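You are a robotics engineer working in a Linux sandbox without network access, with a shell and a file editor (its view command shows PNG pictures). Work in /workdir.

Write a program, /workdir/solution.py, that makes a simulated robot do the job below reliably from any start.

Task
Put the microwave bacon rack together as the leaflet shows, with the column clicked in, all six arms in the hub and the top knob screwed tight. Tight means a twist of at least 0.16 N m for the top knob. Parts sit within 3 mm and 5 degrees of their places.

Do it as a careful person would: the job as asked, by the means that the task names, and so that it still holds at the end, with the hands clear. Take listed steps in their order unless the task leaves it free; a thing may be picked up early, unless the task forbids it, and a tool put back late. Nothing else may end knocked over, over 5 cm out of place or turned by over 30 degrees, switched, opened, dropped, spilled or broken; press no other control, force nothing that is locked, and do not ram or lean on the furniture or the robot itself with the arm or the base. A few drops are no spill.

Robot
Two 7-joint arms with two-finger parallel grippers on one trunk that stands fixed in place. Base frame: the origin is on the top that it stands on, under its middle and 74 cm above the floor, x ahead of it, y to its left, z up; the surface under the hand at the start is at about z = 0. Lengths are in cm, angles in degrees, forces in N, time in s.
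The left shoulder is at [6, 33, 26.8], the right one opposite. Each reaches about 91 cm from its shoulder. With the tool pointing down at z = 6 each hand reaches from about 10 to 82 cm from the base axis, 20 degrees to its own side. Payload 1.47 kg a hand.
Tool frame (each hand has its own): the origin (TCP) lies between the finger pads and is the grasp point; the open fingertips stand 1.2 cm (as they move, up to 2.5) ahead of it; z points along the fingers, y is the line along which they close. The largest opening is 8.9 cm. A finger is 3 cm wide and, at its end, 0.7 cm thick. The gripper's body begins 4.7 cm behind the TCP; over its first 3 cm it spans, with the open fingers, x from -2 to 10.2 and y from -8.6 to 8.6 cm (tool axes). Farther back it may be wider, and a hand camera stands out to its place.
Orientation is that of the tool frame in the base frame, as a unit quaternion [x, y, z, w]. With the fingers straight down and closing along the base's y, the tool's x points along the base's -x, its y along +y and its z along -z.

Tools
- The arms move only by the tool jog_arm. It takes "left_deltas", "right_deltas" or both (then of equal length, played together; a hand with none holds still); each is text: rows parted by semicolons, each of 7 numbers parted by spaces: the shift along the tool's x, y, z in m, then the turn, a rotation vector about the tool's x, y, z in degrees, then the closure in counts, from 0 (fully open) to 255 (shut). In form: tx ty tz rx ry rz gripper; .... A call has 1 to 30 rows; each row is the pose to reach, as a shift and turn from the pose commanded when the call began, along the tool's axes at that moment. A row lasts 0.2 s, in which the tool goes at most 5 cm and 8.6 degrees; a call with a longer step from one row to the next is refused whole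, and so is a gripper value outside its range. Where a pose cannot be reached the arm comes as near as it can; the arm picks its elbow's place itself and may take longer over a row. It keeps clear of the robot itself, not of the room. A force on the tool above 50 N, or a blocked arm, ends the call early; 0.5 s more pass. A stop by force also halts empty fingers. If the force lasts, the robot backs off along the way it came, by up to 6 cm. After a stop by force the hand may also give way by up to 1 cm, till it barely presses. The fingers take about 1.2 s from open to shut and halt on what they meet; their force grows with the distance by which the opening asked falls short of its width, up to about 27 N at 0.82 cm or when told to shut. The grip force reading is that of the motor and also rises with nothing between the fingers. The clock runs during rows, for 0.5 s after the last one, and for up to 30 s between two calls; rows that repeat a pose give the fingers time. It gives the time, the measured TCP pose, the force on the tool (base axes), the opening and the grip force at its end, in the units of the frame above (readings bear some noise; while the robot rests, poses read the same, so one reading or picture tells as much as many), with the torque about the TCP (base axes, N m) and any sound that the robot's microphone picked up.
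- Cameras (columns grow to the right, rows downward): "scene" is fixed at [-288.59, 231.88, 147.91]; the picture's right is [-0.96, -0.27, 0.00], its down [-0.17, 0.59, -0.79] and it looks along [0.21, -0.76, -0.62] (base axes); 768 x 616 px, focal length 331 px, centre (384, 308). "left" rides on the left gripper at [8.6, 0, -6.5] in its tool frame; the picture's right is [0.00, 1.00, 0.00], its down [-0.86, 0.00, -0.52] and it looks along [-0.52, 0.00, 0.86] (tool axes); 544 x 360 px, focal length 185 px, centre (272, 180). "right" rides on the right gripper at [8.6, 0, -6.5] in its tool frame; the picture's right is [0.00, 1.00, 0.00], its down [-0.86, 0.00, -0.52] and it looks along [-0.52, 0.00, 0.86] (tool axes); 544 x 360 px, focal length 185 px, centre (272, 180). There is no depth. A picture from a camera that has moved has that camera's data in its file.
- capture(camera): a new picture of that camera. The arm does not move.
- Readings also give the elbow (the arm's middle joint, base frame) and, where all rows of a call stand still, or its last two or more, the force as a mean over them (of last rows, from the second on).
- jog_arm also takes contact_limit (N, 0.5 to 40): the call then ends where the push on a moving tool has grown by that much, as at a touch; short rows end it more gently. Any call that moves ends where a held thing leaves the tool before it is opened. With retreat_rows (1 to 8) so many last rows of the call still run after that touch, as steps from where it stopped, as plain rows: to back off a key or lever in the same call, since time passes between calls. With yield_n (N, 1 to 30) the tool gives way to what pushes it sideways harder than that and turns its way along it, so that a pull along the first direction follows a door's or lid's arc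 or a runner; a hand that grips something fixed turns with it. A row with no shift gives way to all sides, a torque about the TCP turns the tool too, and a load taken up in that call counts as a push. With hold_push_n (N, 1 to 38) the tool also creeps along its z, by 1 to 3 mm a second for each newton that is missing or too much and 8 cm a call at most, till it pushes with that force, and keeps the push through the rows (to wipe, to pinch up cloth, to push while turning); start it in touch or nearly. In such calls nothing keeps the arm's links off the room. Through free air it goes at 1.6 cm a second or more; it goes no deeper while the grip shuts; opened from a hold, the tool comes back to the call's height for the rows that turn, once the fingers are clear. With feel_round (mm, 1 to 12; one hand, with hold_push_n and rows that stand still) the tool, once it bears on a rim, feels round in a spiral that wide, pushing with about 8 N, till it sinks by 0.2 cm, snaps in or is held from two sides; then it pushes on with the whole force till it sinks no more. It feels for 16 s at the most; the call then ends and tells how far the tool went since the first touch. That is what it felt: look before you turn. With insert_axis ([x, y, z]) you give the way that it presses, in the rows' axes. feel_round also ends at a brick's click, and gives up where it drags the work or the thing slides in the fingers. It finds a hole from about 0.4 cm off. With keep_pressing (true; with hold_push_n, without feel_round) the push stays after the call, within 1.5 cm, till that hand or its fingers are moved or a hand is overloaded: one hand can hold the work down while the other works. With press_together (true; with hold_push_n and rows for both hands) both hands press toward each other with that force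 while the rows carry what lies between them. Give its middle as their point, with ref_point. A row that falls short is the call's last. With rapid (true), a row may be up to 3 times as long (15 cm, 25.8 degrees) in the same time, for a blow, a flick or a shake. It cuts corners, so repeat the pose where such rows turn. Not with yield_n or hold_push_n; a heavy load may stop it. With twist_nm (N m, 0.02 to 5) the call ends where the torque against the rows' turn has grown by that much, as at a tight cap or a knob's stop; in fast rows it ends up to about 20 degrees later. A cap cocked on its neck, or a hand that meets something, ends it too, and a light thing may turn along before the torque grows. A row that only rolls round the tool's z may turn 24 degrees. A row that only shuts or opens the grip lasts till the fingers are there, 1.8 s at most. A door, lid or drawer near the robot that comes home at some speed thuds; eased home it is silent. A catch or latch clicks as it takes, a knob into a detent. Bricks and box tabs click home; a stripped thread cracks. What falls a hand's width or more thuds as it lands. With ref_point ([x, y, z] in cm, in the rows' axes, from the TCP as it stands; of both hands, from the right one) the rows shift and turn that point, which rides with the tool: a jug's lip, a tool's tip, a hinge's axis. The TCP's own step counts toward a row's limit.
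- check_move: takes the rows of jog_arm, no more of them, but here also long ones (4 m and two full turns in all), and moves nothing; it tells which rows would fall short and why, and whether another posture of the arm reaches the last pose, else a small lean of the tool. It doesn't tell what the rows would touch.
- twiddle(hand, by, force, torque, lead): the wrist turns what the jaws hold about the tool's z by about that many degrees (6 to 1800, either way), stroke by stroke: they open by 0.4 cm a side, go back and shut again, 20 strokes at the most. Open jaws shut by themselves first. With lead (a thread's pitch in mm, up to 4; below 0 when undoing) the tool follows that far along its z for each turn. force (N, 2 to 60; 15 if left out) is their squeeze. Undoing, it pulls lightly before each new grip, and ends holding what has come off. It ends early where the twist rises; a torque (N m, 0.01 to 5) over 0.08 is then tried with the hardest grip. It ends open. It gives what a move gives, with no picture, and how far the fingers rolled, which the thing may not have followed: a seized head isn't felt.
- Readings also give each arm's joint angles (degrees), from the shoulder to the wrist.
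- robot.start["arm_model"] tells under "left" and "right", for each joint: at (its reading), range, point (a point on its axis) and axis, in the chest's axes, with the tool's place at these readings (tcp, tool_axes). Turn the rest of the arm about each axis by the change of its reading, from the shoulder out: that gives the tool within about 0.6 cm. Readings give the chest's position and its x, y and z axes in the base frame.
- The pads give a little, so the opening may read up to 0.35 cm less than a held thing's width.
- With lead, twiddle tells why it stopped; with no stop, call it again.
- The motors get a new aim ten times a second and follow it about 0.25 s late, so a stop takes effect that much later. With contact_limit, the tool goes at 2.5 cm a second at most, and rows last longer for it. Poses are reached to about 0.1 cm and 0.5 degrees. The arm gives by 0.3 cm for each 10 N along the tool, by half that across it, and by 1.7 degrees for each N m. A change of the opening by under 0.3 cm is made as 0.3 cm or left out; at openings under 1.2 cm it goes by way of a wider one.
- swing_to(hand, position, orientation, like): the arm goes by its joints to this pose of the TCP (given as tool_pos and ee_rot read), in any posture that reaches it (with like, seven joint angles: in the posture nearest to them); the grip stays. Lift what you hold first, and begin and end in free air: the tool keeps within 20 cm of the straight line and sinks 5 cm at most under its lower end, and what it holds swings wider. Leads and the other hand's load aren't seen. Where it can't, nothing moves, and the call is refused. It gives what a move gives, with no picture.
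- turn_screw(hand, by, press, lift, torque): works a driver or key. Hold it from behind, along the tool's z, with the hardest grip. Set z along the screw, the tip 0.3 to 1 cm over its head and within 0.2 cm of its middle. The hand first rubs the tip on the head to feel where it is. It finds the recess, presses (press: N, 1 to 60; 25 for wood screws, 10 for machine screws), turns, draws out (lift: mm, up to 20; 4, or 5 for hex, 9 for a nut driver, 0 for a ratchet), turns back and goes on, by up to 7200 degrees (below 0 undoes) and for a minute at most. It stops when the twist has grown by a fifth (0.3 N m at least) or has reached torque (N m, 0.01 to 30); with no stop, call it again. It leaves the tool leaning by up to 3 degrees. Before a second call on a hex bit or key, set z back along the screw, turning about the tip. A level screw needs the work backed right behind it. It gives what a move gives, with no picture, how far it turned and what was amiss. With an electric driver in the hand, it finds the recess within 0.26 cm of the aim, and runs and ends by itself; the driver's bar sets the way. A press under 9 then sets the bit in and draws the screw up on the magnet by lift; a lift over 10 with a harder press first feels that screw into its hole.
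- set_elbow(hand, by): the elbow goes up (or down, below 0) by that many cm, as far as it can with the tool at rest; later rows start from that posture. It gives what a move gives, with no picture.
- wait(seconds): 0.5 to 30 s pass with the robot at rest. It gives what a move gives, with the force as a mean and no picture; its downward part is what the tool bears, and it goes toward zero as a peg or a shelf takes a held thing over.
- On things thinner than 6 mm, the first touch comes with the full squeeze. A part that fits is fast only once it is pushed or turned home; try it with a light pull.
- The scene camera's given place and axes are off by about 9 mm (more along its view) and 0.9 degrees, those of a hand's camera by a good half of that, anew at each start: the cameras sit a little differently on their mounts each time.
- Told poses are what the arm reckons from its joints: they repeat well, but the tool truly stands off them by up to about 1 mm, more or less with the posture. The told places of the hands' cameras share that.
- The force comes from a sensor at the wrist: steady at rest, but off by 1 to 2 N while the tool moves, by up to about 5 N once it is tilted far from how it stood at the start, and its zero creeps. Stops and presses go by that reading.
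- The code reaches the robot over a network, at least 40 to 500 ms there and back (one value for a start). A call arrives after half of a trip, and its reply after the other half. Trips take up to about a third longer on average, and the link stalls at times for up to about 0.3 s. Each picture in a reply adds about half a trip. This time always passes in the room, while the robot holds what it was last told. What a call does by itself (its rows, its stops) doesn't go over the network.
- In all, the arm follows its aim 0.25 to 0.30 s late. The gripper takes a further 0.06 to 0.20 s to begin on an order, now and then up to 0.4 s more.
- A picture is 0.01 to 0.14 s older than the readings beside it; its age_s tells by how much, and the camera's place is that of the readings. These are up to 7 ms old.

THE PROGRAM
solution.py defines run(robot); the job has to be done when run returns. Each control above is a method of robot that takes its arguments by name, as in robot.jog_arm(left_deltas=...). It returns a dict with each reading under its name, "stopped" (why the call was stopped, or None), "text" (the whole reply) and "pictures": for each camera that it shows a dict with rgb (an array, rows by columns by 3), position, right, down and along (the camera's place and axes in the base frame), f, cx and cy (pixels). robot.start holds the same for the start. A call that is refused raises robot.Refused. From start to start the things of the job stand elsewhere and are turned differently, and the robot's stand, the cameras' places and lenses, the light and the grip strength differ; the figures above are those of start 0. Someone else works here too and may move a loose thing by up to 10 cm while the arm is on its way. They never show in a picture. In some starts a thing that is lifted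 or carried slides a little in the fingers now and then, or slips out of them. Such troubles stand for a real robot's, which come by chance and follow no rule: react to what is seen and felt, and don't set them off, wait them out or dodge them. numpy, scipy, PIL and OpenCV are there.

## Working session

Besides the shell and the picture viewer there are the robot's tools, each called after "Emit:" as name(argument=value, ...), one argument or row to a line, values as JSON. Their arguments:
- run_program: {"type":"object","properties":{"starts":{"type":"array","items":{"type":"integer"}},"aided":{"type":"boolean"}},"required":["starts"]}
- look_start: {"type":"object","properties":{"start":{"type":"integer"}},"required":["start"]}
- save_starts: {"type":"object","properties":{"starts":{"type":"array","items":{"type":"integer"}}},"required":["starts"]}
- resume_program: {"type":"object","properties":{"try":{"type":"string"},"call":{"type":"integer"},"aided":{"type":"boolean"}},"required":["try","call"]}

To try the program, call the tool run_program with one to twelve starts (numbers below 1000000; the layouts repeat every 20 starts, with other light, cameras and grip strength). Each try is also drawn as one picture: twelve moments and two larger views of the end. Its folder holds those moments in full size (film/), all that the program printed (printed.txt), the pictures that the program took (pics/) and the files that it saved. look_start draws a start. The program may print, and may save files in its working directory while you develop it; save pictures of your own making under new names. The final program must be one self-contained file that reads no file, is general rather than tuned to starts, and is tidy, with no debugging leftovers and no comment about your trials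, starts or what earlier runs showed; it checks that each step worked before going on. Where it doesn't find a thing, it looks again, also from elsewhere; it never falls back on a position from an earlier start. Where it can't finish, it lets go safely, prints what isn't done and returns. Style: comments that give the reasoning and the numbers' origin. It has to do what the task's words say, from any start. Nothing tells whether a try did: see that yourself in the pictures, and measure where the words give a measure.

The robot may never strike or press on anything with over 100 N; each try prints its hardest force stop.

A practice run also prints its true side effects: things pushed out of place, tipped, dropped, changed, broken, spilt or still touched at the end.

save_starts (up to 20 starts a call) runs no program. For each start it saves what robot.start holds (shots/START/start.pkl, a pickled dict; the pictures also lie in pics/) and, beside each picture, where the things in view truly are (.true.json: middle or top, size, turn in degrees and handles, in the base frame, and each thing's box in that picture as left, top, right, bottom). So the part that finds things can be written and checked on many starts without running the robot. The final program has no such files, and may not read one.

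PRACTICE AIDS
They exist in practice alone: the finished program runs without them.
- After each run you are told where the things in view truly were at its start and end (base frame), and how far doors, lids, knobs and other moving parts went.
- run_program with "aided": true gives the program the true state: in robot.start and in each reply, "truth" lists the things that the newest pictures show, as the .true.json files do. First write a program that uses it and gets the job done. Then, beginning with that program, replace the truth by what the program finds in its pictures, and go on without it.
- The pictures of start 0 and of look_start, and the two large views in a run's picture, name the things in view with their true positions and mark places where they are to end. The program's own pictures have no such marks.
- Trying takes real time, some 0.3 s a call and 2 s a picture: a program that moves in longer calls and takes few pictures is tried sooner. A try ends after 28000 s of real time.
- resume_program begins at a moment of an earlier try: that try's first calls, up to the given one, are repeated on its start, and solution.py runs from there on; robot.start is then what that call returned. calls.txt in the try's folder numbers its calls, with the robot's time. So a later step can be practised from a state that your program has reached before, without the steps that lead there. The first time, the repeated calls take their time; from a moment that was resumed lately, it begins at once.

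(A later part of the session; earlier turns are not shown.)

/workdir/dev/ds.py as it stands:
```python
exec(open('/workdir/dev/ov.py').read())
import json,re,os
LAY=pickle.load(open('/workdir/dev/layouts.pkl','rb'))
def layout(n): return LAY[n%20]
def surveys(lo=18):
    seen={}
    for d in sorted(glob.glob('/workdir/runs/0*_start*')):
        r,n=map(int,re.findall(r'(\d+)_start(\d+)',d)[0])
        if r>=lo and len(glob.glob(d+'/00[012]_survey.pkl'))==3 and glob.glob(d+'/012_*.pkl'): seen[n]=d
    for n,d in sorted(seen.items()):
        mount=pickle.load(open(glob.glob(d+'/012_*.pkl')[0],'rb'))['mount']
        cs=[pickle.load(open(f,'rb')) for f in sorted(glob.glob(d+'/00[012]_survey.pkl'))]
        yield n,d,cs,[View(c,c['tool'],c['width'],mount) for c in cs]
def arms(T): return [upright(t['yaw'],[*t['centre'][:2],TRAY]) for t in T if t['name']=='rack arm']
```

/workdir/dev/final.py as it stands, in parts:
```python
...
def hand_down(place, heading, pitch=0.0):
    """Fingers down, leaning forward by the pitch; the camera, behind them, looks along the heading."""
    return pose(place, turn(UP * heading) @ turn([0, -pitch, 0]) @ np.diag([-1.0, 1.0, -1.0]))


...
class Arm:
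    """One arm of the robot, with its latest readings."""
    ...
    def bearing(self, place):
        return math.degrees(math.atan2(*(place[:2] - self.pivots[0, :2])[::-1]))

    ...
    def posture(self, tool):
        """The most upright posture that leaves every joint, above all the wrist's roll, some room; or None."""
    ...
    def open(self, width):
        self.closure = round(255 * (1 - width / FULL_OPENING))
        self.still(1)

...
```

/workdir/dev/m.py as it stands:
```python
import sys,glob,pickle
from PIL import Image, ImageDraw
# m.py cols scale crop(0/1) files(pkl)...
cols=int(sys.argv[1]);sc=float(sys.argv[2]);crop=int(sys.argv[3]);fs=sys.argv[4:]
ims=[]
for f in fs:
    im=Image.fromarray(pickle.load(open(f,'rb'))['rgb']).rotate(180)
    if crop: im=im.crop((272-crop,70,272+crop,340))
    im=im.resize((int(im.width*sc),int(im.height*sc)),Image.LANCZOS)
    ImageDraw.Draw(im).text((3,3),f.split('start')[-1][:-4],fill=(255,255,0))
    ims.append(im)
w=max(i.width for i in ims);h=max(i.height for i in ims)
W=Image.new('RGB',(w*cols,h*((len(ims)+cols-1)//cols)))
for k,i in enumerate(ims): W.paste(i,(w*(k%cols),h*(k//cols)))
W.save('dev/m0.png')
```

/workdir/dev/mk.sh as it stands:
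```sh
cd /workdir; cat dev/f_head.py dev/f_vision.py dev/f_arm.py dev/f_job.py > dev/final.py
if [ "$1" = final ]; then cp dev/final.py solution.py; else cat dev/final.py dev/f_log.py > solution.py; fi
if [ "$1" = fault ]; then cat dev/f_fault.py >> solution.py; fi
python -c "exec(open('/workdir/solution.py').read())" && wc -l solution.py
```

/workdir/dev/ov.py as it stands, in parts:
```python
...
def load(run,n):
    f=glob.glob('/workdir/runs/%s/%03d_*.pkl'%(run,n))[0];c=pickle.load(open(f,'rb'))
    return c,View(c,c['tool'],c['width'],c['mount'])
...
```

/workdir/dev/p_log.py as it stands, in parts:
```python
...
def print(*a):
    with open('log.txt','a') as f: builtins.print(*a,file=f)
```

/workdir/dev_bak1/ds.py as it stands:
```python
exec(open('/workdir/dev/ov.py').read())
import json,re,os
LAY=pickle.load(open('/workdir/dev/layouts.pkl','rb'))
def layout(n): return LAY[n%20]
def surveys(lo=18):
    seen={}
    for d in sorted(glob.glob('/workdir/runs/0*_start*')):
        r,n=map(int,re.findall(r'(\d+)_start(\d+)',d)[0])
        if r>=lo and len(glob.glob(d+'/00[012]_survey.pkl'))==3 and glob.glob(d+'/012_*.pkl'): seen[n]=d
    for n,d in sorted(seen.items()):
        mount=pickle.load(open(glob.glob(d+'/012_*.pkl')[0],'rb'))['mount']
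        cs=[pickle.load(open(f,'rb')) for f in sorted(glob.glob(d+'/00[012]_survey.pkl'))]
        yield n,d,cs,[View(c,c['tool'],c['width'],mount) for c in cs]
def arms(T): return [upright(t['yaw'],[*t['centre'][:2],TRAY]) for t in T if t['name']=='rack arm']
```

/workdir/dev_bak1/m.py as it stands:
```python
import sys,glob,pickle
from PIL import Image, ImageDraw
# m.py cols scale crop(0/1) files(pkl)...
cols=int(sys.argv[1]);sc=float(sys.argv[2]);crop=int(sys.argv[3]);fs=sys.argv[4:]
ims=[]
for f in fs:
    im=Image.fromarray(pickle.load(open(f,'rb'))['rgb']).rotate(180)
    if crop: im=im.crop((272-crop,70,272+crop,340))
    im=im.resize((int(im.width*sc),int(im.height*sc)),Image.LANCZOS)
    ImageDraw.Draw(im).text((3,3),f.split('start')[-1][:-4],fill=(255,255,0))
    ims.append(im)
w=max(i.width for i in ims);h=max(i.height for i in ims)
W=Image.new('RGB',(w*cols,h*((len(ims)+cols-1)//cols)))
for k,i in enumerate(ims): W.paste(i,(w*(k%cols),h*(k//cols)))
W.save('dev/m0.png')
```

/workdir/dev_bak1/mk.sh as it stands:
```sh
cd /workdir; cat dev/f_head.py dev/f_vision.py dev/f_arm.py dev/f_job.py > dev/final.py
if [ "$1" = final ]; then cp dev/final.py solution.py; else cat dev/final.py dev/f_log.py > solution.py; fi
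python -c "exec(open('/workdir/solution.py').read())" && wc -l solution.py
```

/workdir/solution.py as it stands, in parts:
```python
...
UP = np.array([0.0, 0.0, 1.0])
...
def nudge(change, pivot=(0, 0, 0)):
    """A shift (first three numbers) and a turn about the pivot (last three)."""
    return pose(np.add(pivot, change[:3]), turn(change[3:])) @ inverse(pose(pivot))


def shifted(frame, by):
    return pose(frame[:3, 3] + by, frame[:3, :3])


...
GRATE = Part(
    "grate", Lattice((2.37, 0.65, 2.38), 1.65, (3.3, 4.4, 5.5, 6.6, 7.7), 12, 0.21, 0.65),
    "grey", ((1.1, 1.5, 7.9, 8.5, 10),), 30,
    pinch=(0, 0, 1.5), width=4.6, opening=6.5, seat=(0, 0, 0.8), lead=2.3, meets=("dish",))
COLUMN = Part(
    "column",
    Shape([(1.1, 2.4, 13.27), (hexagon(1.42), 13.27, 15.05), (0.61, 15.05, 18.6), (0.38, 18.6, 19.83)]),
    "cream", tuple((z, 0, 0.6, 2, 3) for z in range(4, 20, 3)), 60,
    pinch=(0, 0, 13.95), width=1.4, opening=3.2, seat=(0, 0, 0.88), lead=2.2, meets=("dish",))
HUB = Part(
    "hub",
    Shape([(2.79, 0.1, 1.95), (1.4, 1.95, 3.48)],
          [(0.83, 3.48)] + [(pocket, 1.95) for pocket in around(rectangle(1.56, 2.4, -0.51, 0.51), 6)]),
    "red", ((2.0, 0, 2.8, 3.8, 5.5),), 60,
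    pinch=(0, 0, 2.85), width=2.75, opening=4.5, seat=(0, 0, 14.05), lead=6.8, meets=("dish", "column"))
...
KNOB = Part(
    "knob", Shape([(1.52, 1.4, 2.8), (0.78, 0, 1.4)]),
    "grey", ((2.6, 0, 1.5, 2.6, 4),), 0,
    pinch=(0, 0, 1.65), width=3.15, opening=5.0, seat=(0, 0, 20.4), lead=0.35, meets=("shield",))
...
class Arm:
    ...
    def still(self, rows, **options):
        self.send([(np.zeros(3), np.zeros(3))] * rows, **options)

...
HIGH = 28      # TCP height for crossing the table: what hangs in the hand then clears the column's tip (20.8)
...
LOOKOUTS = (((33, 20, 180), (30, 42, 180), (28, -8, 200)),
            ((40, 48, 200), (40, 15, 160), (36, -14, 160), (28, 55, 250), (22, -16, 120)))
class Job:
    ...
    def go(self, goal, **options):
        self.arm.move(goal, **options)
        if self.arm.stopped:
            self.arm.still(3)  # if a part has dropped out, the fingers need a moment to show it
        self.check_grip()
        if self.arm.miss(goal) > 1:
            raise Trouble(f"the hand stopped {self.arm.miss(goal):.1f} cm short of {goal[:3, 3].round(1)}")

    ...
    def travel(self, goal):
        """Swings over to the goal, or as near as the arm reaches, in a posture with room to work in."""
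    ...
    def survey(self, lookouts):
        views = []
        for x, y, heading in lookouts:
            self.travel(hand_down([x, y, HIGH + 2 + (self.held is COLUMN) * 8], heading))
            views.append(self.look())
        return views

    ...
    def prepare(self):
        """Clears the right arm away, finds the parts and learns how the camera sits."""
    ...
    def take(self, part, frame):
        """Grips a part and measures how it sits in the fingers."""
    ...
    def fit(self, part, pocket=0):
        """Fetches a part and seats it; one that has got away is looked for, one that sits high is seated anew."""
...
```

View /workdir/dev/m0.png

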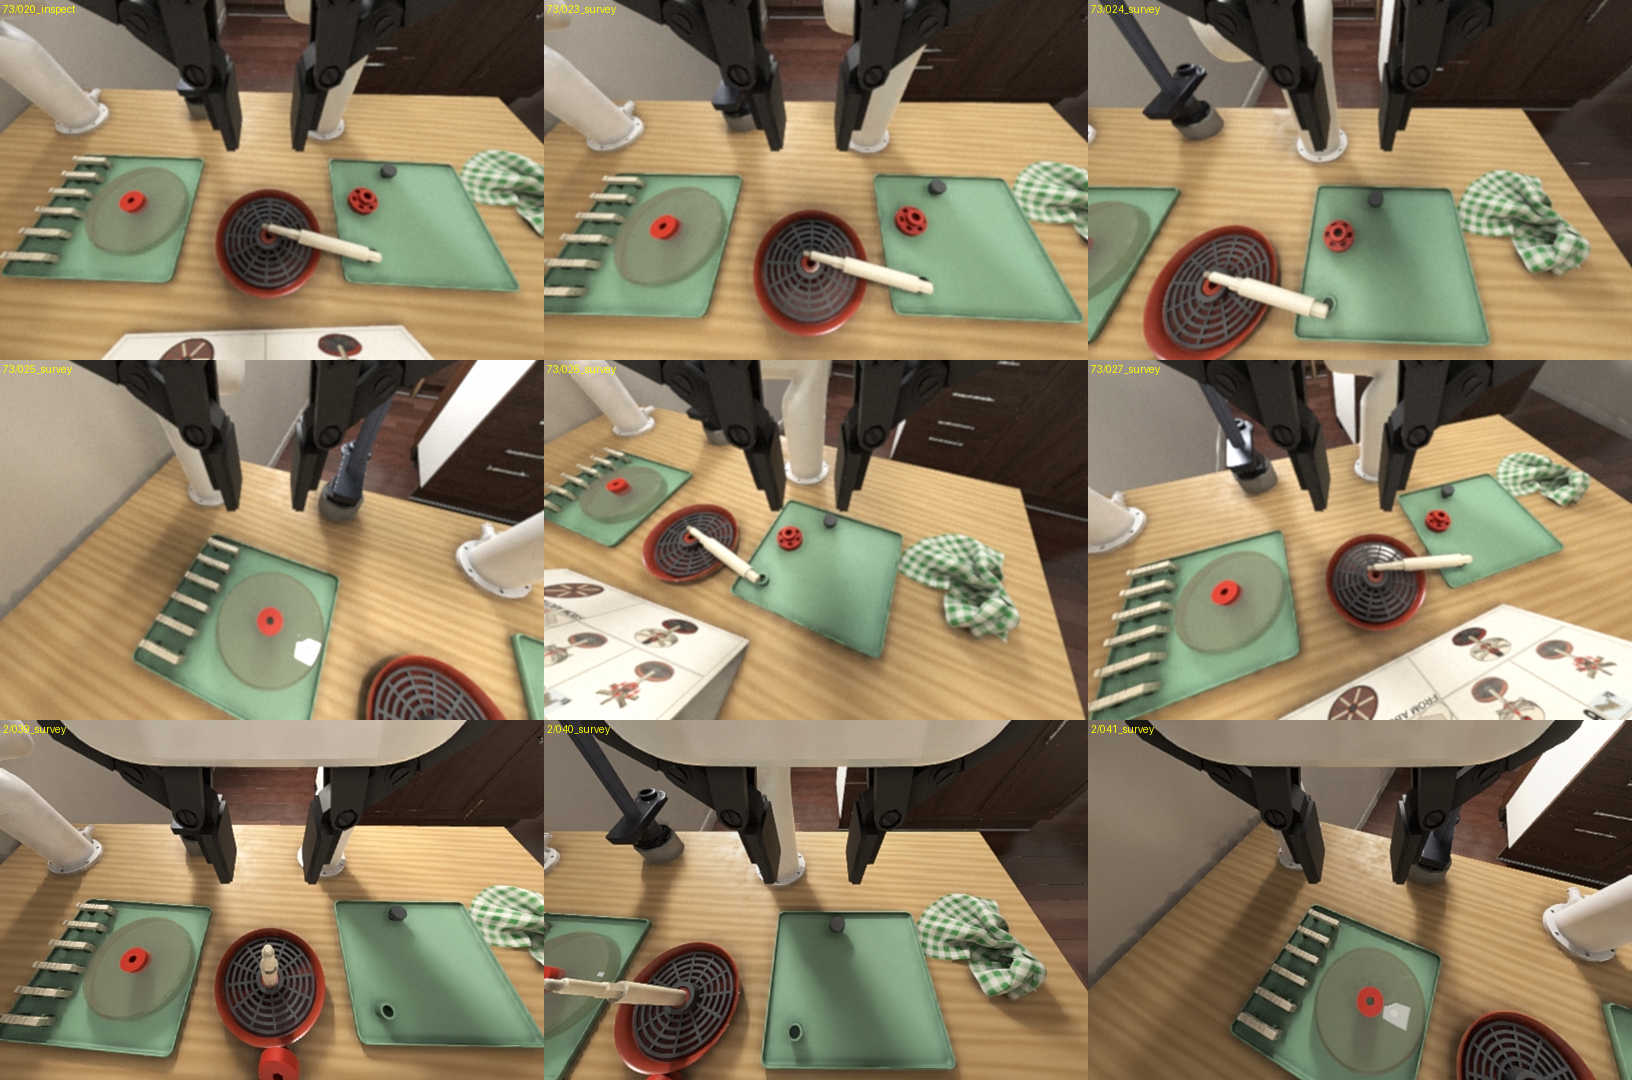

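```bash
cd /workdir; cp -r dev dev_bak2; export OMP_NUM_THREADS=1; cat > dev/s27.py <<'E'
exec(open('/workdir/dev/ds.py').read())
known=('drip dish','round grate','rack hub','rack arm','splatter shield','rack column','top knob','first bacon rack tray','second bacon rack tray')
for n in range(20):
    print(n,[(t['name'][-10:],t.get('centre'),t.get('size')) for t in layout(n) if t['name'] not in known and 'leaflet' not in t['name']],[t['centre'][:2] for t in layout(n) if 'grate' in t['name'] or 'leaflet' in t['name']])
class R: start=pickle.load(open(sorted(glob.glob('/workdir/shots/*/start.pkl'))[0],'rb'))
arm=Arm(R,'left');print(arm.limits.T)
for xy in((31,53),(36,58)):
  for z,p in((12,90),(3.2,70)):
    for side in(45,60,75,90,105,120):
        pl=np.array([*xy,z]);out=[]
        for zz,pp in((28,0),(24,p/2),(20,p),(z,p)):
            j=arm.posture(hand_down([*xy,zz],arm.bearing(pl)+side,-pp));out.append(None if j is None else j.round().astype(int).tolist())
        print(xy,p,side,out[0],out[2],out[3])
E
python dev/s27.py; for r in 026_start42 027_start57 027_start59 028_start56 028_start68 031_start71 032_start79 032_start89; do echo $r $(grep -B2 "left the fingers" runs/$r/log.txt | head -2 | cut -c1-90) $(grep -A60 "left the fingers" runs/$r/log.txt | grep -m1 "find (" | cut -c1-70); done
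```

```text
0 [] [[34.9, 57.1], [58.5, 29.1]]
1 [('een napkin', [22.1, 75.8, 1.7], None)] [[31.1, 53.7], [56.4, 31.5]]
2 [('een napkin', [27.1, 75.8, 1.7], None)] [[36.1, 53.7], [60.9, 20.7]]
3 [('een napkin', [22.1, 75.8, 1.7], None)] [[30.5, 53.4], [54.9, 23.5]]
4 [] [[36.1, 58.7], [61.0, 36.5]]
5 [] [[26.1, 58.7], [50.3, 24.9]]
6 [] [[36.6, 55.3], [60.9, 30.4]]
7 [] [[34.6, 56.1], [60.0, 24.9]]
8 [('een napkin', [22.1, 75.8, 1.7], None)] [[31.1, 53.7], [56.0, 23.2]]
9 [('een napkin', [22.1, 75.8, 1.7], None)] [[30.3, 52.0], [55.3, 22.2]]
10 [('een napkin', [22.1, 75.8, 1.7], None)] [[31.1, 53.7], [54.6, 20.8]]
11 [('een napkin', [22.1, 75.8, 1.7], None)] [[31.3, 53.3], [54.6, 23.7]]
12 [('een napkin', [22.1, 75.8, 1.7], None)] [[29.9, 53.1], [53.8, 21.3]]
13 [('een napkin', [27.1, 75.8, 1.7], None)] [[35.8, 52.6], [60.8, 20.0]]
14 [('een napkin', [27.1, 75.8, 1.7], None)] [[35.8, 53.3], [58.7, 26.3]]
15 [('een napkin', [27.1, 65.8, 1.7], None)] [[36.1, 43.7], [61.4, 12.9]]
16 [] [[36.1, 58.7], [58.8, 29.5]]
17 [('een napkin', [22.1, 70.7, 1.7], None)] [[30.1, 47.8], [56.1, 14.9]]
18 [] [[36.1, 58.7], [58.8, 32.5]]
19 [('een napkin', [22.1, 75.8, 1.7], None)] [[31.8, 52.4], [54.7, 19.2]]
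[[-175. -116. -175.   -3. -175.  -95. -175.]
 [ 175.  118.  175.  181.  175.  178.  175.]]
(31, 53) 90 45 [-39, -31, 0, 137, 0, 74, -135] [-71, 39, 13, 99, 28, 126, -154] [-69, 48, 11, 97, 25, 120, -159]
(31, 53) 90 60 [-39, -31, 0, 137, 0, 74, -120] [-63, 32, -5, 109, 39, 124, -159] [-76, 43, 11, 107, 33, 112, -158]
(31, 53) 90 75 [-39, -31, 0, 137, 0, 74, -105] [-69, 26, -5, 120, 46, 117, -157] [-84, 38, 12, 118, 40, 105, -159]
(31, 53) 90 90 [-39, -31, 0, 137, 0, 74, -90] [-75, 19, -5, 131, 54, 110, -157] [-106, 35, 28, 130, 44, 92, -156]
(31, 53) 90 105 [-39, -31, 0, 137, 0, 74, -75] [-79, 11, -5, 143, 62, 103, -158] [-128, 35, 44, 142, 49, 78, -157]
(31, 53) 90 120 [-39, -31, 0, 137, 0, 74, -60] [-163, 8, 75, 156, 69, 90, -157] [-148, 38, 57, 153, 55, 65, -160]
(31, 53) 70 45 [-39, -31, 0, 137, 0, 74, -135] [-77, 25, 21, 107, 22, 112, -153] [-81, 48, 26, 107, 12, 93, -154]
(31, 53) 70 60 [-39, -31, 0, 137, 0, 74, -120] [-62, 18, -3, 115, 34, 110, -156] [-89, 44, 26, 115, 20, 85, -153]
(31, 53) 70 75 [-39, -31, 0, 137, 0, 74, -105] [-68, 11, -3, 126, 41, 103, -152] [-97, 39, 28, 125, 29, 76, -154]
(31, 53) 70 90 [-39, -31, 0, 137, 0, 74, -90] [-72, 3, -3, 136, 49, 96, -149] [-105, 35, 31, 135, 39, 68, -156]
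(31, 53) 70 105 [-39, -31, 0, 137, 0, 74, -75] [-79, -6, 0, 148, 58, 89, -146] [-125, 37, 46, 145, 45, 54, -156]
(31, 53) 70 120 [-39, -31, 0, 137, 0, 74, -60] [-82, -17, 1, 159, 68, 82, -143] [-141, 42, 57, 155, 55, 40, -160]
(36, 58) 90 45 [-40, -17, 0, 126, 0, 71, -135] [-56, 50, -6, 78, 39, 138, -155] [-56, 59, -5, 75, 36, 132, -159]
(36, 58) 90 60 [-40, -17, 0, 126, 0, 71, -120] [-61, 42, -6, 92, 46, 128, -152] [-61, 52, -5, 89, 44, 123, -157]
(36, 58) 90 75 [-40, -17, 0, 126, 0, 71, -105] [-66, 34, -5, 106, 53, 119, -151] [-67, 45, -4, 103, 51, 114, -157]
(36, 58) 90 90 [-40, -17, 0, 126, 0, 71, -90] [-71, 26, -4, 120, 61, 110, -152] [-85, 39, 12, 117, 54, 99, -155]
(36, 58) 90 105 [-40, -17, 0, 126, 0, 71, -75] [-75, 18, -3, 133, 70, 102, -153] [-106, 35, 29, 131, 60, 84, -157]
(36, 58) 90 120 [-40, -17, 0, 126, 0, 71, -60] [-78, 9, -2, 146, 81, 94, -156] [-135, 43, 55, 144, 63, 62, -159]
(36, 58) 70 45 [-40, -17, 0, 126, 0, 71, -135] [-55, 36, -4, 88, 30, 121, -156] [-67, 55, 13, 87, 20, 102, -156]
(36, 58) 70 60 [-40, -17, 0, 126, 0, 71, -120] [-61, 29, -3, 100, 38, 113, -151] [-73, 49, 13, 99, 29, 93, -154]
(36, 58) 70 75 [-40, -17, 0, 126, 0, 71, -105] [-65, 21, -3, 112, 46, 104, -147] [-79, 43, 14, 110, 38, 84, -154]
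(36, 58) 70 90 [-40, -17, 0, 126, 0, 71, -90] [-70, 13, -1, 124, 54, 95, -145] [-85, 38, 16, 122, 49, 75, -156]
(36, 58) 70 105 [-40, -17, 0, 126, 0, 71, -75] [-76, 4, 3, 137, 63, 85, -143] [-104, 37, 33, 133, 56, 60, -156]
(36, 58) 70 120 [-40, -17, 0, 126, 0, 71, -60] [-71, -6, -2, 149, 75, 76, -141] [-130, 46, 56, 144, 60, 38, -157]
026_start42 take (hub <30.51 39.68 0.45 y-30.0 t0.0>) -> None <30.58 39.70 5.15 y-164.5 t0.4> F[-0.1 TEXT stopped in row 5 (left hand): the held thing left the tool; the commanded pose is find (() hub 1) -> (<30.50 40.03 0.45 y29.8 t0.0>)
027_start57 take (hub <25.51 33.39 0.45 y-25.7 t0.0>) -> None <25.88 33.34 5.44 y-178.9 t9.1> F[ 0.1 TEXT stopped in row 7 (left hand): the held thing left the tool; the commanded pose is find (() hub 1) -> (<25.30 33.75 0.45 y-16.5 t0.0>)
027_start59 take (shield <26.65 -5.25 0.45 y0.0 t0.0>) -> None <26.70 -5.29 5.90 y118.4 t0.3> F[-0.1 TEXT stopped in row 6 (left hand): the held thing left the tool; the commanded pose is find (() shield 1) -> (<26.26 -5.20 0.45 y0.0 t0.0>)
028_start56 take (hub <30.52 44.72 0.45 y30.2 t0.0>) -> None <30.37 44.62 5.15 y-154.5 t0.4> F[0. 0 TEXT stopped in row 5 (left hand): the held thing left the tool; the commanded pose is find (() hub 1) -> (<30.54 44.59 0.45 y-9.0 t0.0>)
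028_start68 take (hub <25.46 39.68 0.45 y-29.9 t0.0>) -> None <25.64 39.77 5.42 y-161.3 t6.9> F[ 0.1 TEXT stopped in row 5 (left hand): the held thing left the tool; the commanded pose is find (() hub 1) -> (<25.79 39.42 0.45 y-27.4 t0.0>)
031_start71 TEXT heard: thud TEXT stopped in row 7 (left hand): the held thing left the tool; the commanded pose is find (() grate 1) -> (<31.39 52.93 0.45 y-8.1 t0.0>)
032_start79 take (grate <31.89 52.47 0.45 y-4.1 t0.0>) -> None <31.88 52.43 3.93 y-143.0 t2.9> F[-0. TEXT stopped in row 5 (left hand): the held thing left the tool; the commanded pose is find (() grate 1) -> (<32.09 52.07 0.45 y-11.4 t0.0>)
032_start89 take (grate <30.34 51.95 0.45 y-1.0 t0.0>) -> None <30.25 51.82 3.90 y-142.0 t0.1> F[-0. TEXT stopped in row 5 (left hand): the held thing left the tool; the commanded pose is find (() grate 1) -> (<30.58 51.70 0.45 y-8.9 t0.0>)
```

```bash
cd /workdir; cat > dev/f_drop.py <<'E'

def run(robot):
    job=Job(robot);job.prepare();arm=job.arm
    rng=np.random.default_rng(int(abs(robot.start['pictures']['left']['rgb'].astype(float).sum()))%100000)
    job.fit(GRATE)
    for part in (KNOB,HUB,COLUMN):
        try:
            job.take(part,job.waiting[part][0]);p=arm.tool[:3,3].copy()
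            if part is COLUMN:
                job.go(shifted(arm.tool,UP*rng.uniform(5,12)));job.go(shifted(arm.tool,[*rng.normal(0,.6,2),0])@nudge([0,0,0,*rng.normal(0,2,2),0]))
            else:
                place=np.array([p[0]+rng.uniform(-2,3),50+rng.uniform(-2,6),0]);h=arm.bearing(place)+rng.uniform(75,100)
                job.travel(hand_down(place+UP*HIGH,h));job.travel(hand_down(place+UP*HIGH,h,-90));job.go(hand_down(place+UP*rng.uniform(11,15),h,-rng.uniform(80,100)))
            job.held=None;arm.open(part.opening+1);arm.still(8)
        except (Trouble,robot.Refused) as e: print('no',part.name,e)
    job.survey(LOOKOUTS[0]);job.survey(LOOKOUTS[1])
E
sh dev/mk.sh; cat dev/f_drop.py >> solution.py
```

```text
1349 solution.py
```

Emit:
run_program(
  starts=[0,1,2,4,6,7,15,16],
  aided=true,
)

```text
start 0: the program ran to its end; ended at 233 s after 148 calls; force stops 0; side effects: none; picture: runs/033_start0/film.png
truly, at the start (base frame, cm): drip dish middle [32.9, 23.5, 1.5], turned 82.0 degrees; round grate middle [34.9, 57.1, 1.6], turned -88.0 degrees; rack hub middle [29.8, 42.9, 2.2], turned -88.0 degrees; rack arm middle [44.2, -19.0, 2.1], turned -89.0 degrees; rack arm middle [40.2, -19.0, 2.1], turned -89.0 degrees; rack arm middle [36.2, -19.1, 2.1], turned -89.0 degrees; rack arm middle [32.2, -19.1, 2.1], turned -89.0 degrees; rack arm middle [28.2, -19.2, 2.1], turned -89.0 degrees; rack arm middle [24.2, -19.2, 2.1], turned -89.0 degrees; splatter shield middle [34.1, -4.8, 2.5], turned -89.0 degrees; rack column middle [40.3, 42.5, 10.4], turned -88.0 degrees; bacon rack leaflet middle [58.5, 29.1, 13.3], turned -83.0 degrees; second bacon rack tray middle [34.1, -9.4, 1.0], turned -89.0 degrees; first bacon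 rack tray middle [31.5, 51.8, 1.3], turned -88.0 degrees
truly, at the end (base frame, cm): drip dish middle [32.9, 23.5, 1.5], turned 82.0 degrees; round grate middle [32.9, 23.5, 2.0], turned -158.0 degrees; rack hub middle [32.7, 46.9, 2.1], turned -154.0 degrees; rack arm middle [44.2, -19.0, 2.1], turned -89.0 degrees; rack arm middle [40.2, -19.0, 2.1], turned -89.0 degrees; rack arm middle [36.2, -19.1, 2.1], turned -89.0 degrees; rack arm middle [32.2, -19.1, 2.1], turned -89.0 degrees; rack arm middle [28.2, -19.2, 2.1], turned -89.0 degrees; rack arm middle [24.2, -19.2, 2.1], turned -89.0 degrees; splatter shield middle [34.1, -4.8, 2.5], turned -89.0 degrees; rack column middle [35.2, 57.9, 1.5], turned -120.0 degrees; top knob middle [26.5, 50.4, 2.0], turned -149.0 degrees; second bacon rack tray middle [34.1, -9.4, 1.0], turned -89.0 degrees

start 1: the program ran to its end; ended at 203 s after 148 calls; force stops 0; side effects: none; picture: runs/033_start1/film.png
truly, at the start (base frame, cm): drip dish middle [33.2, 19.9, 1.5], turned -81.0 degrees; round grate middle [31.1, 53.7, 1.7], turned -90.0 degrees; rack hub middle [25.5, 39.7, 2.2], turned -90.0 degrees; rack arm middle [36.7, -18.5, 2.1], turned -81.0 degrees; rack arm middle [32.8, -19.2, 2.1], turned -81.0 degrees; rack arm middle [28.8, -19.8, 2.1], turned -81.0 degrees; splatter shield middle [24.5, -6.0, 2.5], turned -81.0 degrees; rack column middle [36.0, 39.0, 10.4], turned -90.0 degrees; bacon rack leaflet middle [56.4, 31.5, 13.3], turned -90.0 degrees; second bacon rack tray middle [25.3, -10.6, 1.0], turned -81.0 degrees
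truly, at the end (base frame, cm): drip dish middle [33.2, 19.9, 1.5], turned -81.0 degrees; round grate middle [33.3, 19.8, 2.0], turned -172.0 degrees; rack hub middle [30.9, 43.7, 2.2], turned -170.0 degrees; rack arm middle [36.7, -18.5, 2.1], turned -81.0 degrees; rack arm middle [32.8, -19.2, 2.1], turned -81.0 degrees; rack arm middle [28.8, -19.8, 2.1], turned -81.0 degrees; rack arm middle [24.9, -20.4, 2.1], turned -81.0 degrees; rack arm middle [20.9, -21.1, 2.1], turned -81.0 degrees; rack arm middle [17.0, -21.7, 2.1], turned -81.0 degrees; splatter shield middle [24.5, -6.0, 2.5], turned -81.0 degrees; rack column middle [45.5, 47.3, 1.1], turned -5.0 degrees; top knob middle [22.5, 45.5, 1.8], turned 105.0 degrees; second bacon rack tray middle [25.3, -10.6, 1.0], turned -81.0 degrees

start 2: the program ran to its end; ended at 209 s after 149 calls; force stops 0; side effects: none; picture: runs/033_start2/film.png
truly, at the start (base frame, cm): drip dish middle [36.5, 19.9, 1.5], turned 0.0 degrees; round grate middle [36.1, 53.7, 1.7], turned -90.0 degrees; rack hub middle [30.5, 39.7, 2.2], turned -90.0 degrees; rack arm middle [42.9, -18.8, 2.1], turned -94.0 degrees; rack arm middle [38.9, -18.5, 2.1], turned -94.0 degrees; rack arm middle [34.9, -18.2, 2.1], turned -94.0 degrees; rack arm middle [31.0, -18.0, 2.1], turned -94.0 degrees; rack arm middle [27.0, -17.7, 2.1], turned -94.0 degrees; splatter shield middle [33.9, -3.8, 2.5], turned -94.0 degrees; rack column middle [41.0, 39.0, 10.4], turned -90.0 degrees; bacon rack leaflet middle [60.9, 20.7, 13.3], turned -89.0 degrees; second bacon rack tray middle [33.6, -8.4, 1.0], turned -94.0 degrees
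truly, at the end (base frame, cm): drip dish middle [36.5, 19.9, 1.5], turned 0.0 degrees; round grate middle [36.4, 19.9, 2.0], turned -151.0 degrees; rack hub middle [36.6, 46.5, 2.2], turned -152.0 degrees; rack arm middle [42.9, -18.8, 2.1], turned -94.0 degrees; rack arm middle [38.9, -18.5, 2.1], turned -94.0 degrees; rack arm middle [34.9, -18.2, 2.1], turned -94.0 degrees; rack arm middle [31.0, -18.0, 2.1], turned -94.0 degrees; rack arm middle [27.0, -17.7, 2.1], turned -94.0 degrees; rack arm middle [23.0, -17.5, 2.1], turned -94.0 degrees; splatter shield middle [33.9, -3.8, 2.5], turned -94.0 degrees; rack column middle [50.5, 42.4, 1.9], turned -74.0 degrees; top knob middle [29.6, 48.2, 1.8], turned -92.0 degrees; second bacon rack tray middle [33.6, -8.4, 1.0], turned -94.0 degrees

start 4: the program ran to its end; ended at 279 s after 150 calls; force stops 0; side effects: none; picture: runs/033_start4/film.png
truly, at the start (base frame, cm): drip dish middle [26.5, 24.6, 1.5], turned 104.0 degrees; round grate middle [36.1, 58.7, 1.7], turned -90.0 degrees; rack hub middle [30.5, 44.7, 2.2], turned -90.0 degrees; rack arm middle [43.1, -16.9, 2.1], turned -85.0 degrees; rack arm middle [39.1, -17.2, 2.1], turned -85.0 degrees; rack arm middle [35.1, -17.5, 2.1], turned -85.0 degrees; rack arm middle [31.1, -17.8, 2.1], turned -85.0 degrees; rack arm middle [27.1, -18.1, 2.1], turned -85.0 degrees; splatter shield middle [32.0, -3.4, 2.5], turned -85.0 degrees; rack column middle [41.0, 44.0, 10.4], turned -90.0 degrees; second bacon rack tray middle [32.3, -8.0, 1.0], turned -85.0 degrees; bacon rack leaflet middle [61.0, 36.5, 13.3], turned -92.0 degrees; first bacon rack tray middle [32.5, 53.5, 1.3], turned -90.0 degrees
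truly, at the end (base frame, cm): drip dish middle [26.5, 24.6, 1.5], turned 104.0 degrees; round grate middle [26.6, 24.5, 2.0], turned -166.0 degrees; rack hub middle [33.8, 45.3, 2.2], turned -143.0 degrees; rack arm middle [43.1, -16.9, 2.1], turned -85.0 degrees; rack arm middle [39.1, -17.2, 2.1], turned -85.0 degrees; rack arm middle [35.1, -17.5, 2.1], turned -85.0 degrees; rack arm middle [31.1, -17.8, 2.1], turned -85.0 degrees; rack arm middle [27.1, -18.1, 2.1], turned -85.0 degrees; rack arm middle [23.1, -18.4, 2.1], turned -85.0 degrees; splatter shield middle [32.0, -3.4, 2.5], turned -85.0 degrees; rack column middle [37.7, 55.9, 1.5], turned -1.0 degrees; top knob middle [29.6, 65.7, 1.9], turned 6.0 degrees; second bacon rack tray middle [32.3, -8.0, 1.0], turned -85.0 degrees

start 6: the program ran to its end; ended at 228 s after 153 calls; force stops 0; side effects: none; picture: runs/033_start6/film.png
truly, at the start (base frame, cm): drip dish middle [36.6, 22.9, 1.5], turned 170.0 degrees; round grate middle [36.6, 55.3, 1.6], turned -91.0 degrees; rack hub middle [30.8, 41.4, 2.1], turned -91.0 degrees; rack arm middle [40.6, -16.1, 2.1], turned -82.0 degrees; rack arm middle [36.7, -16.7, 2.1], turned -82.0 degrees; rack arm middle [32.7, -17.2, 2.1], turned -82.0 degrees; rack arm middle [28.7, -17.8, 2.1], turned -82.0 degrees; rack arm middle [24.8, -18.4, 2.1], turned -82.0 degrees; rack arm middle [20.8, -19.0, 2.1], turned -82.0 degrees; splatter shield middle [28.6, -3.4, 2.5], turned -82.0 degrees; rack column middle [41.3, 40.5, 10.4], turned -91.0 degrees; top knob middle [23.7, 48.3, 1.8], turned -91.0 degrees; second bacon rack tray middle [29.3, -7.9, 1.0], turned -82.0 degrees; bacon rack leaflet middle [60.9, 30.4,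 13.3], turned -91.0 degrees
truly, at the end (base frame, cm): drip dish middle [36.6, 22.9, 1.5], turned 170.0 degrees; round grate middle [36.5, 22.9, 2.0], turned -161.0 degrees; rack hub middle [35.7, 45.5, 2.1], turned -151.0 degrees; rack arm middle [40.6, -16.1, 2.1], turned -82.0 degrees; rack arm middle [36.7, -16.7, 2.1], turned -82.0 degrees; rack arm middle [32.7, -17.2, 2.1], turned -82.0 degrees; rack arm middle [28.7, -17.8, 2.1], turned -82.0 degrees; rack arm middle [24.8, -18.4, 2.1], turned -82.0 degrees; rack arm middle [20.8, -19.0, 2.1], turned -82.0 degrees; splatter shield middle [28.6, -3.4, 2.5], turned -82.0 degrees; rack column middle [49.2, 39.1, 7.4], turned -87.0 degrees; top knob middle [32.2, 51.9, 1.8], turned -97.0 degrees; second bacon rack tray middle [29.3, -7.9, 1.0], turned -82.0 degrees

start 7: the program ran to its end; ended at 236 s after 149 calls; force stops 0; side effects: none; picture: runs/033_start7/film.png
truly, at the start (base frame, cm): drip dish middle [36.2, 22.7, 1.5], turned -176.0 degrees; round grate middle [34.6, 56.1, 1.6], turned -83.0 degrees; rack hub middle [30.7, 41.5, 2.1], turned -83.0 degrees; rack arm middle [40.2, -18.1, 2.1], turned -103.0 degrees; rack arm middle [36.3, -17.2, 2.1], turned -103.0 degrees; rack arm middle [32.4, -16.3, 2.1], turned -103.0 degrees; rack arm middle [28.5, -15.4, 2.1], turned -103.0 degrees; splatter shield middle [33.7, -1.9, 2.5], turned -103.0 degrees; rack column middle [41.2, 42.1, 10.4], turned -83.0 degrees; bacon rack leaflet middle [60.0, 24.9, 13.3], turned -90.0 degrees; second bacon rack tray middle [32.6, -6.4, 1.0], turned -103.0 degrees; first bacon rack tray middle [31.6, 50.5, 1.3], turned -83.0 degrees
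truly, at the end (base frame, cm): drip dish middle [36.2, 22.7, 1.5], turned -176.0 degrees; round grate middle [36.2, 22.6, 2.0], turned -147.0 degrees; rack hub middle [31.7, 55.9, 2.1], turned -155.0 degrees; rack arm middle [40.2, -18.1, 2.1], turned -103.0 degrees; rack arm middle [36.3, -17.2, 2.1], turned -103.0 degrees; rack arm middle [32.4, -16.3, 2.1], turned -103.0 degrees; rack arm middle [28.5, -15.4, 2.1], turned -103.0 degrees; rack arm middle [24.6, -14.5, 2.1], turned -103.0 degrees; rack arm middle [20.7, -13.6, 2.1], turned -103.0 degrees; splatter shield middle [33.7, -1.9, 2.5], turned -103.0 degrees; rack column middle [31.0, 41.2, 2.1], turned -88.0 degrees; second bacon rack tray middle [32.6, -6.4, 1.0], turned -103.0 degrees

start 15: the program ran to its end; ended at 222 s after 135 calls; force stops 0; side effects: none; picture: runs/033_start15/film.png
truly, at the start (base frame, cm): drip dish middle [29.0, 9.5, 1.5], turned -84.0 degrees; round grate middle [36.1, 43.7, 1.7], turned -90.0 degrees; rack hub middle [30.5, 29.7, 2.2], turned -90.0 degrees; rack arm middle [43.0, -27.3, 2.1], turned -80.0 degrees; rack arm middle [39.0, -28.0, 2.1], turned -80.0 degrees; rack arm middle [35.1, -28.7, 2.1], turned -80.0 degrees; rack arm middle [31.1, -29.4, 2.1], turned -80.0 degrees; rack arm middle [27.2, -30.0, 2.1], turned -80.0 degrees; rack arm middle [23.3, -30.7, 2.1], turned -80.0 degrees; splatter shield middle [30.6, -14.9, 2.5], turned -80.0 degrees; rack column middle [41.0, 29.0, 10.4], turned -90.0 degrees; top knob middle [23.3, 36.5, 1.8], turned -90.0 degrees; bacon rack leaflet middle [61.4, 12.9, 13.3], turned -89.0 degrees; second bacon rack tray middle [31.4, -19.5, 1.0], turned -80.0 degrees; first bacon rack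 tray middle [32.5, 38.5, 1.3], turned -90.0 degrees
truly, at the end (base frame, cm): drip dish middle [29.0, 9.5, 1.5], turned -84.0 degrees; round grate middle [29.0, 9.4, 2.0], turned -144.0 degrees; rack hub middle [32.1, 45.5, 2.2], turned -103.0 degrees; rack arm middle [39.0, -28.0, 2.1], turned -80.0 degrees; rack arm middle [35.1, -28.7, 2.1], turned -80.0 degrees; rack arm middle [31.1, -29.4, 2.1], turned -80.0 degrees; rack arm middle [27.2, -30.0, 2.1], turned -80.0 degrees; rack arm middle [23.3, -30.7, 2.1], turned -80.0 degrees; splatter shield middle [30.6, -14.9, 2.5], turned -80.0 degrees; rack column middle [42.4, 28.7, 10.4], turned -88.0 degrees; top knob middle [22.9, 51.2, 2.3], turned -134.0 degrees; second bacon rack tray middle [31.4, -19.5, 1.0], turned -80.0 degrees
no column the column is no longer at [41. 29.]

start 16: the program ran to its end; ended at 235 s after 134 calls; force stops 0; side effects: none; picture: runs/033_start16/film.png
truly, at the start (base frame, cm): drip dish middle [26.8, 24.9, 1.5], turned 157.0 degrees; round grate middle [36.1, 58.7, 1.7], turned -90.0 degrees; rack hub middle [30.5, 44.7, 2.2], turned -90.0 degrees; rack arm middle [41.9, -14.2, 2.1], turned -85.0 degrees; rack arm middle [37.9, -14.5, 2.1], turned -85.0 degrees; rack arm middle [33.9, -14.9, 2.1], turned -85.0 degrees; rack arm middle [29.9, -15.2, 2.1], turned -85.0 degrees; rack arm middle [26.0, -15.5, 2.1], turned -85.0 degrees; splatter shield middle [30.7, -0.8, 2.5], turned -85.0 degrees; rack column middle [41.0, 44.0, 10.4], turned -90.0 degrees; top knob middle [23.3, 51.5, 1.8], turned -90.0 degrees; second bacon rack tray middle [31.1, -5.4, 1.0], turned -85.0 degrees; bacon rack leaflet middle [58.8, 29.5, 13.3], turned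 -96.0 degrees; first bacon rack tray middle [32.5, 53.5, 1.3], turned -90.0 degrees
truly, at the end (base frame, cm): drip dish middle [26.8, 24.9, 1.5], turned 157.0 degrees; round grate middle [26.8, 25.0, 2.0], turned -143.0 degrees; rack hub middle [35.0, 52.5, 2.2], turned -90.0 degrees; rack arm middle [41.9, -14.2, 2.1], turned -85.0 degrees; rack arm middle [37.9, -14.5, 2.1], turned -85.0 degrees; rack arm middle [33.9, -14.9, 2.1], turned -85.0 degrees; rack arm middle [29.9, -15.2, 2.1], turned -85.0 degrees; rack arm middle [26.0, -15.5, 2.1], turned -85.0 degrees; rack arm middle [22.0, -15.9, 2.1], turned -85.0 degrees; splatter shield middle [30.7, -0.8, 2.5], turned -85.0 degrees; rack column middle [40.6, 43.4, 10.4], turned -115.0 degrees; top knob middle [26.2, 50.4, 1.8], turned 178.0 degrees; second bacon rack tray middle [31.1, -5.4, 1.0], turned -85.0 degrees
no hub the fingers did not close on the hub
```

```bash
cd /workdir; export OMP_NUM_THREADS=1; python - <<'E'
import pickle,glob
fs=[]
for s in (0,1,2,4,6,7,15,16):
    F=sorted(glob.glob('/workdir/runs/033_start%d/*_survey.pkl'%s))[-8:]
    c=pickle.load(open(F[1],'rb'));fs.append(F[1])
    print(s,[(t['name'].split()[1],t['centre'],t['tilt']) for t in c['truth'] if t['name'] in('rack column','rack hub','top knob')])
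open('/tmp/fs','w').write(' '.join(fs))
E
python dev/m.py 3 1 0 $(cat /tmp/fs); grep -B8 "no longer" runs/033_start15/log.txt | cut -c1-150
```

```text
0 [('hub', [32.7, 46.9, 2.1], 0), ('column', [35.2, 57.9, 1.5], 90), ('knob', [26.5, 50.4, 2.0], 90)]
1 [('hub', [30.9, 43.7, 2.2], 0), ('column', [45.5, 47.3, 1.1], 90), ('knob', [22.5, 45.5, 1.8], 62)]
2 [('hub', [36.6, 46.5, 2.2], 0), ('column', [50.5, 42.4, 1.9], 99), ('knob', [29.6, 48.2, 1.8], 62)]
4 [('hub', [33.8, 45.3, 2.2], 0), ('column', [37.7, 55.9, 1.5], 90), ('knob', [29.6, 65.7, 1.9], 62)]
6 [('hub', [35.7, 45.5, 2.1], 0), ('column', [49.2, 39.1, 7.4], 61), ('knob', [32.2, 51.9, 1.8], 180)]
7 [('hub', [31.7, 55.9, 2.1], 0), ('column', [31.0, 41.2, 2.1], 97), ('knob', [21.0, 52.2, 1.8], 180)]
15 [('hub', [32.1, 45.5, 2.2], 0), ('column', [42.4, 28.7, 10.4], 10), ('knob', [22.9, 51.2, 2.3], 159)]
16 [('hub', [35.0, 52.5, 2.2], 0), ('column', [40.6, 43.4, 10.4], 4), ('knob', [26.2, 50.4, 1.8], 62)]
   DIP 4.3 [-36. -39.   0. 142.   0.  77. -88.] [ -57.    2.  -25.  138.   54.  117. -150.]
   DIP 4.2 [ -40.  -39.    4.  142.    2.   77. -116.] [ -57.    2.  -25.  138.   54.  117. -150.]
   DIP 4.2 [ -40.  -39.    3.  142.    2.   77. -129.] [ -57.    2.  -25.  138.   54.  117. -150.]
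   DIP 5.4 [ -56.    0.  -26.  139.   53.  115. -148.] [  7. -24.   0. 132.   0.  72.   6.]
   DIP 4.4 [ -56.    0.  -26.  139.   53.  115. -148.] [-17. -36.   4. 140.   2.  76. -69.]
   DIP 4.0 [ -56.    0.  -26.  139.   53.  115. -148.] [ -30.  -39.    5.  142.    3.   77. -106.]
 pic 20
 measure <41.46 25.98 0.45 y45.9 t0.0> moved 3.04 16.5 fit 0.36
!take Lost('the column is no longer at [41. 29.]')
```

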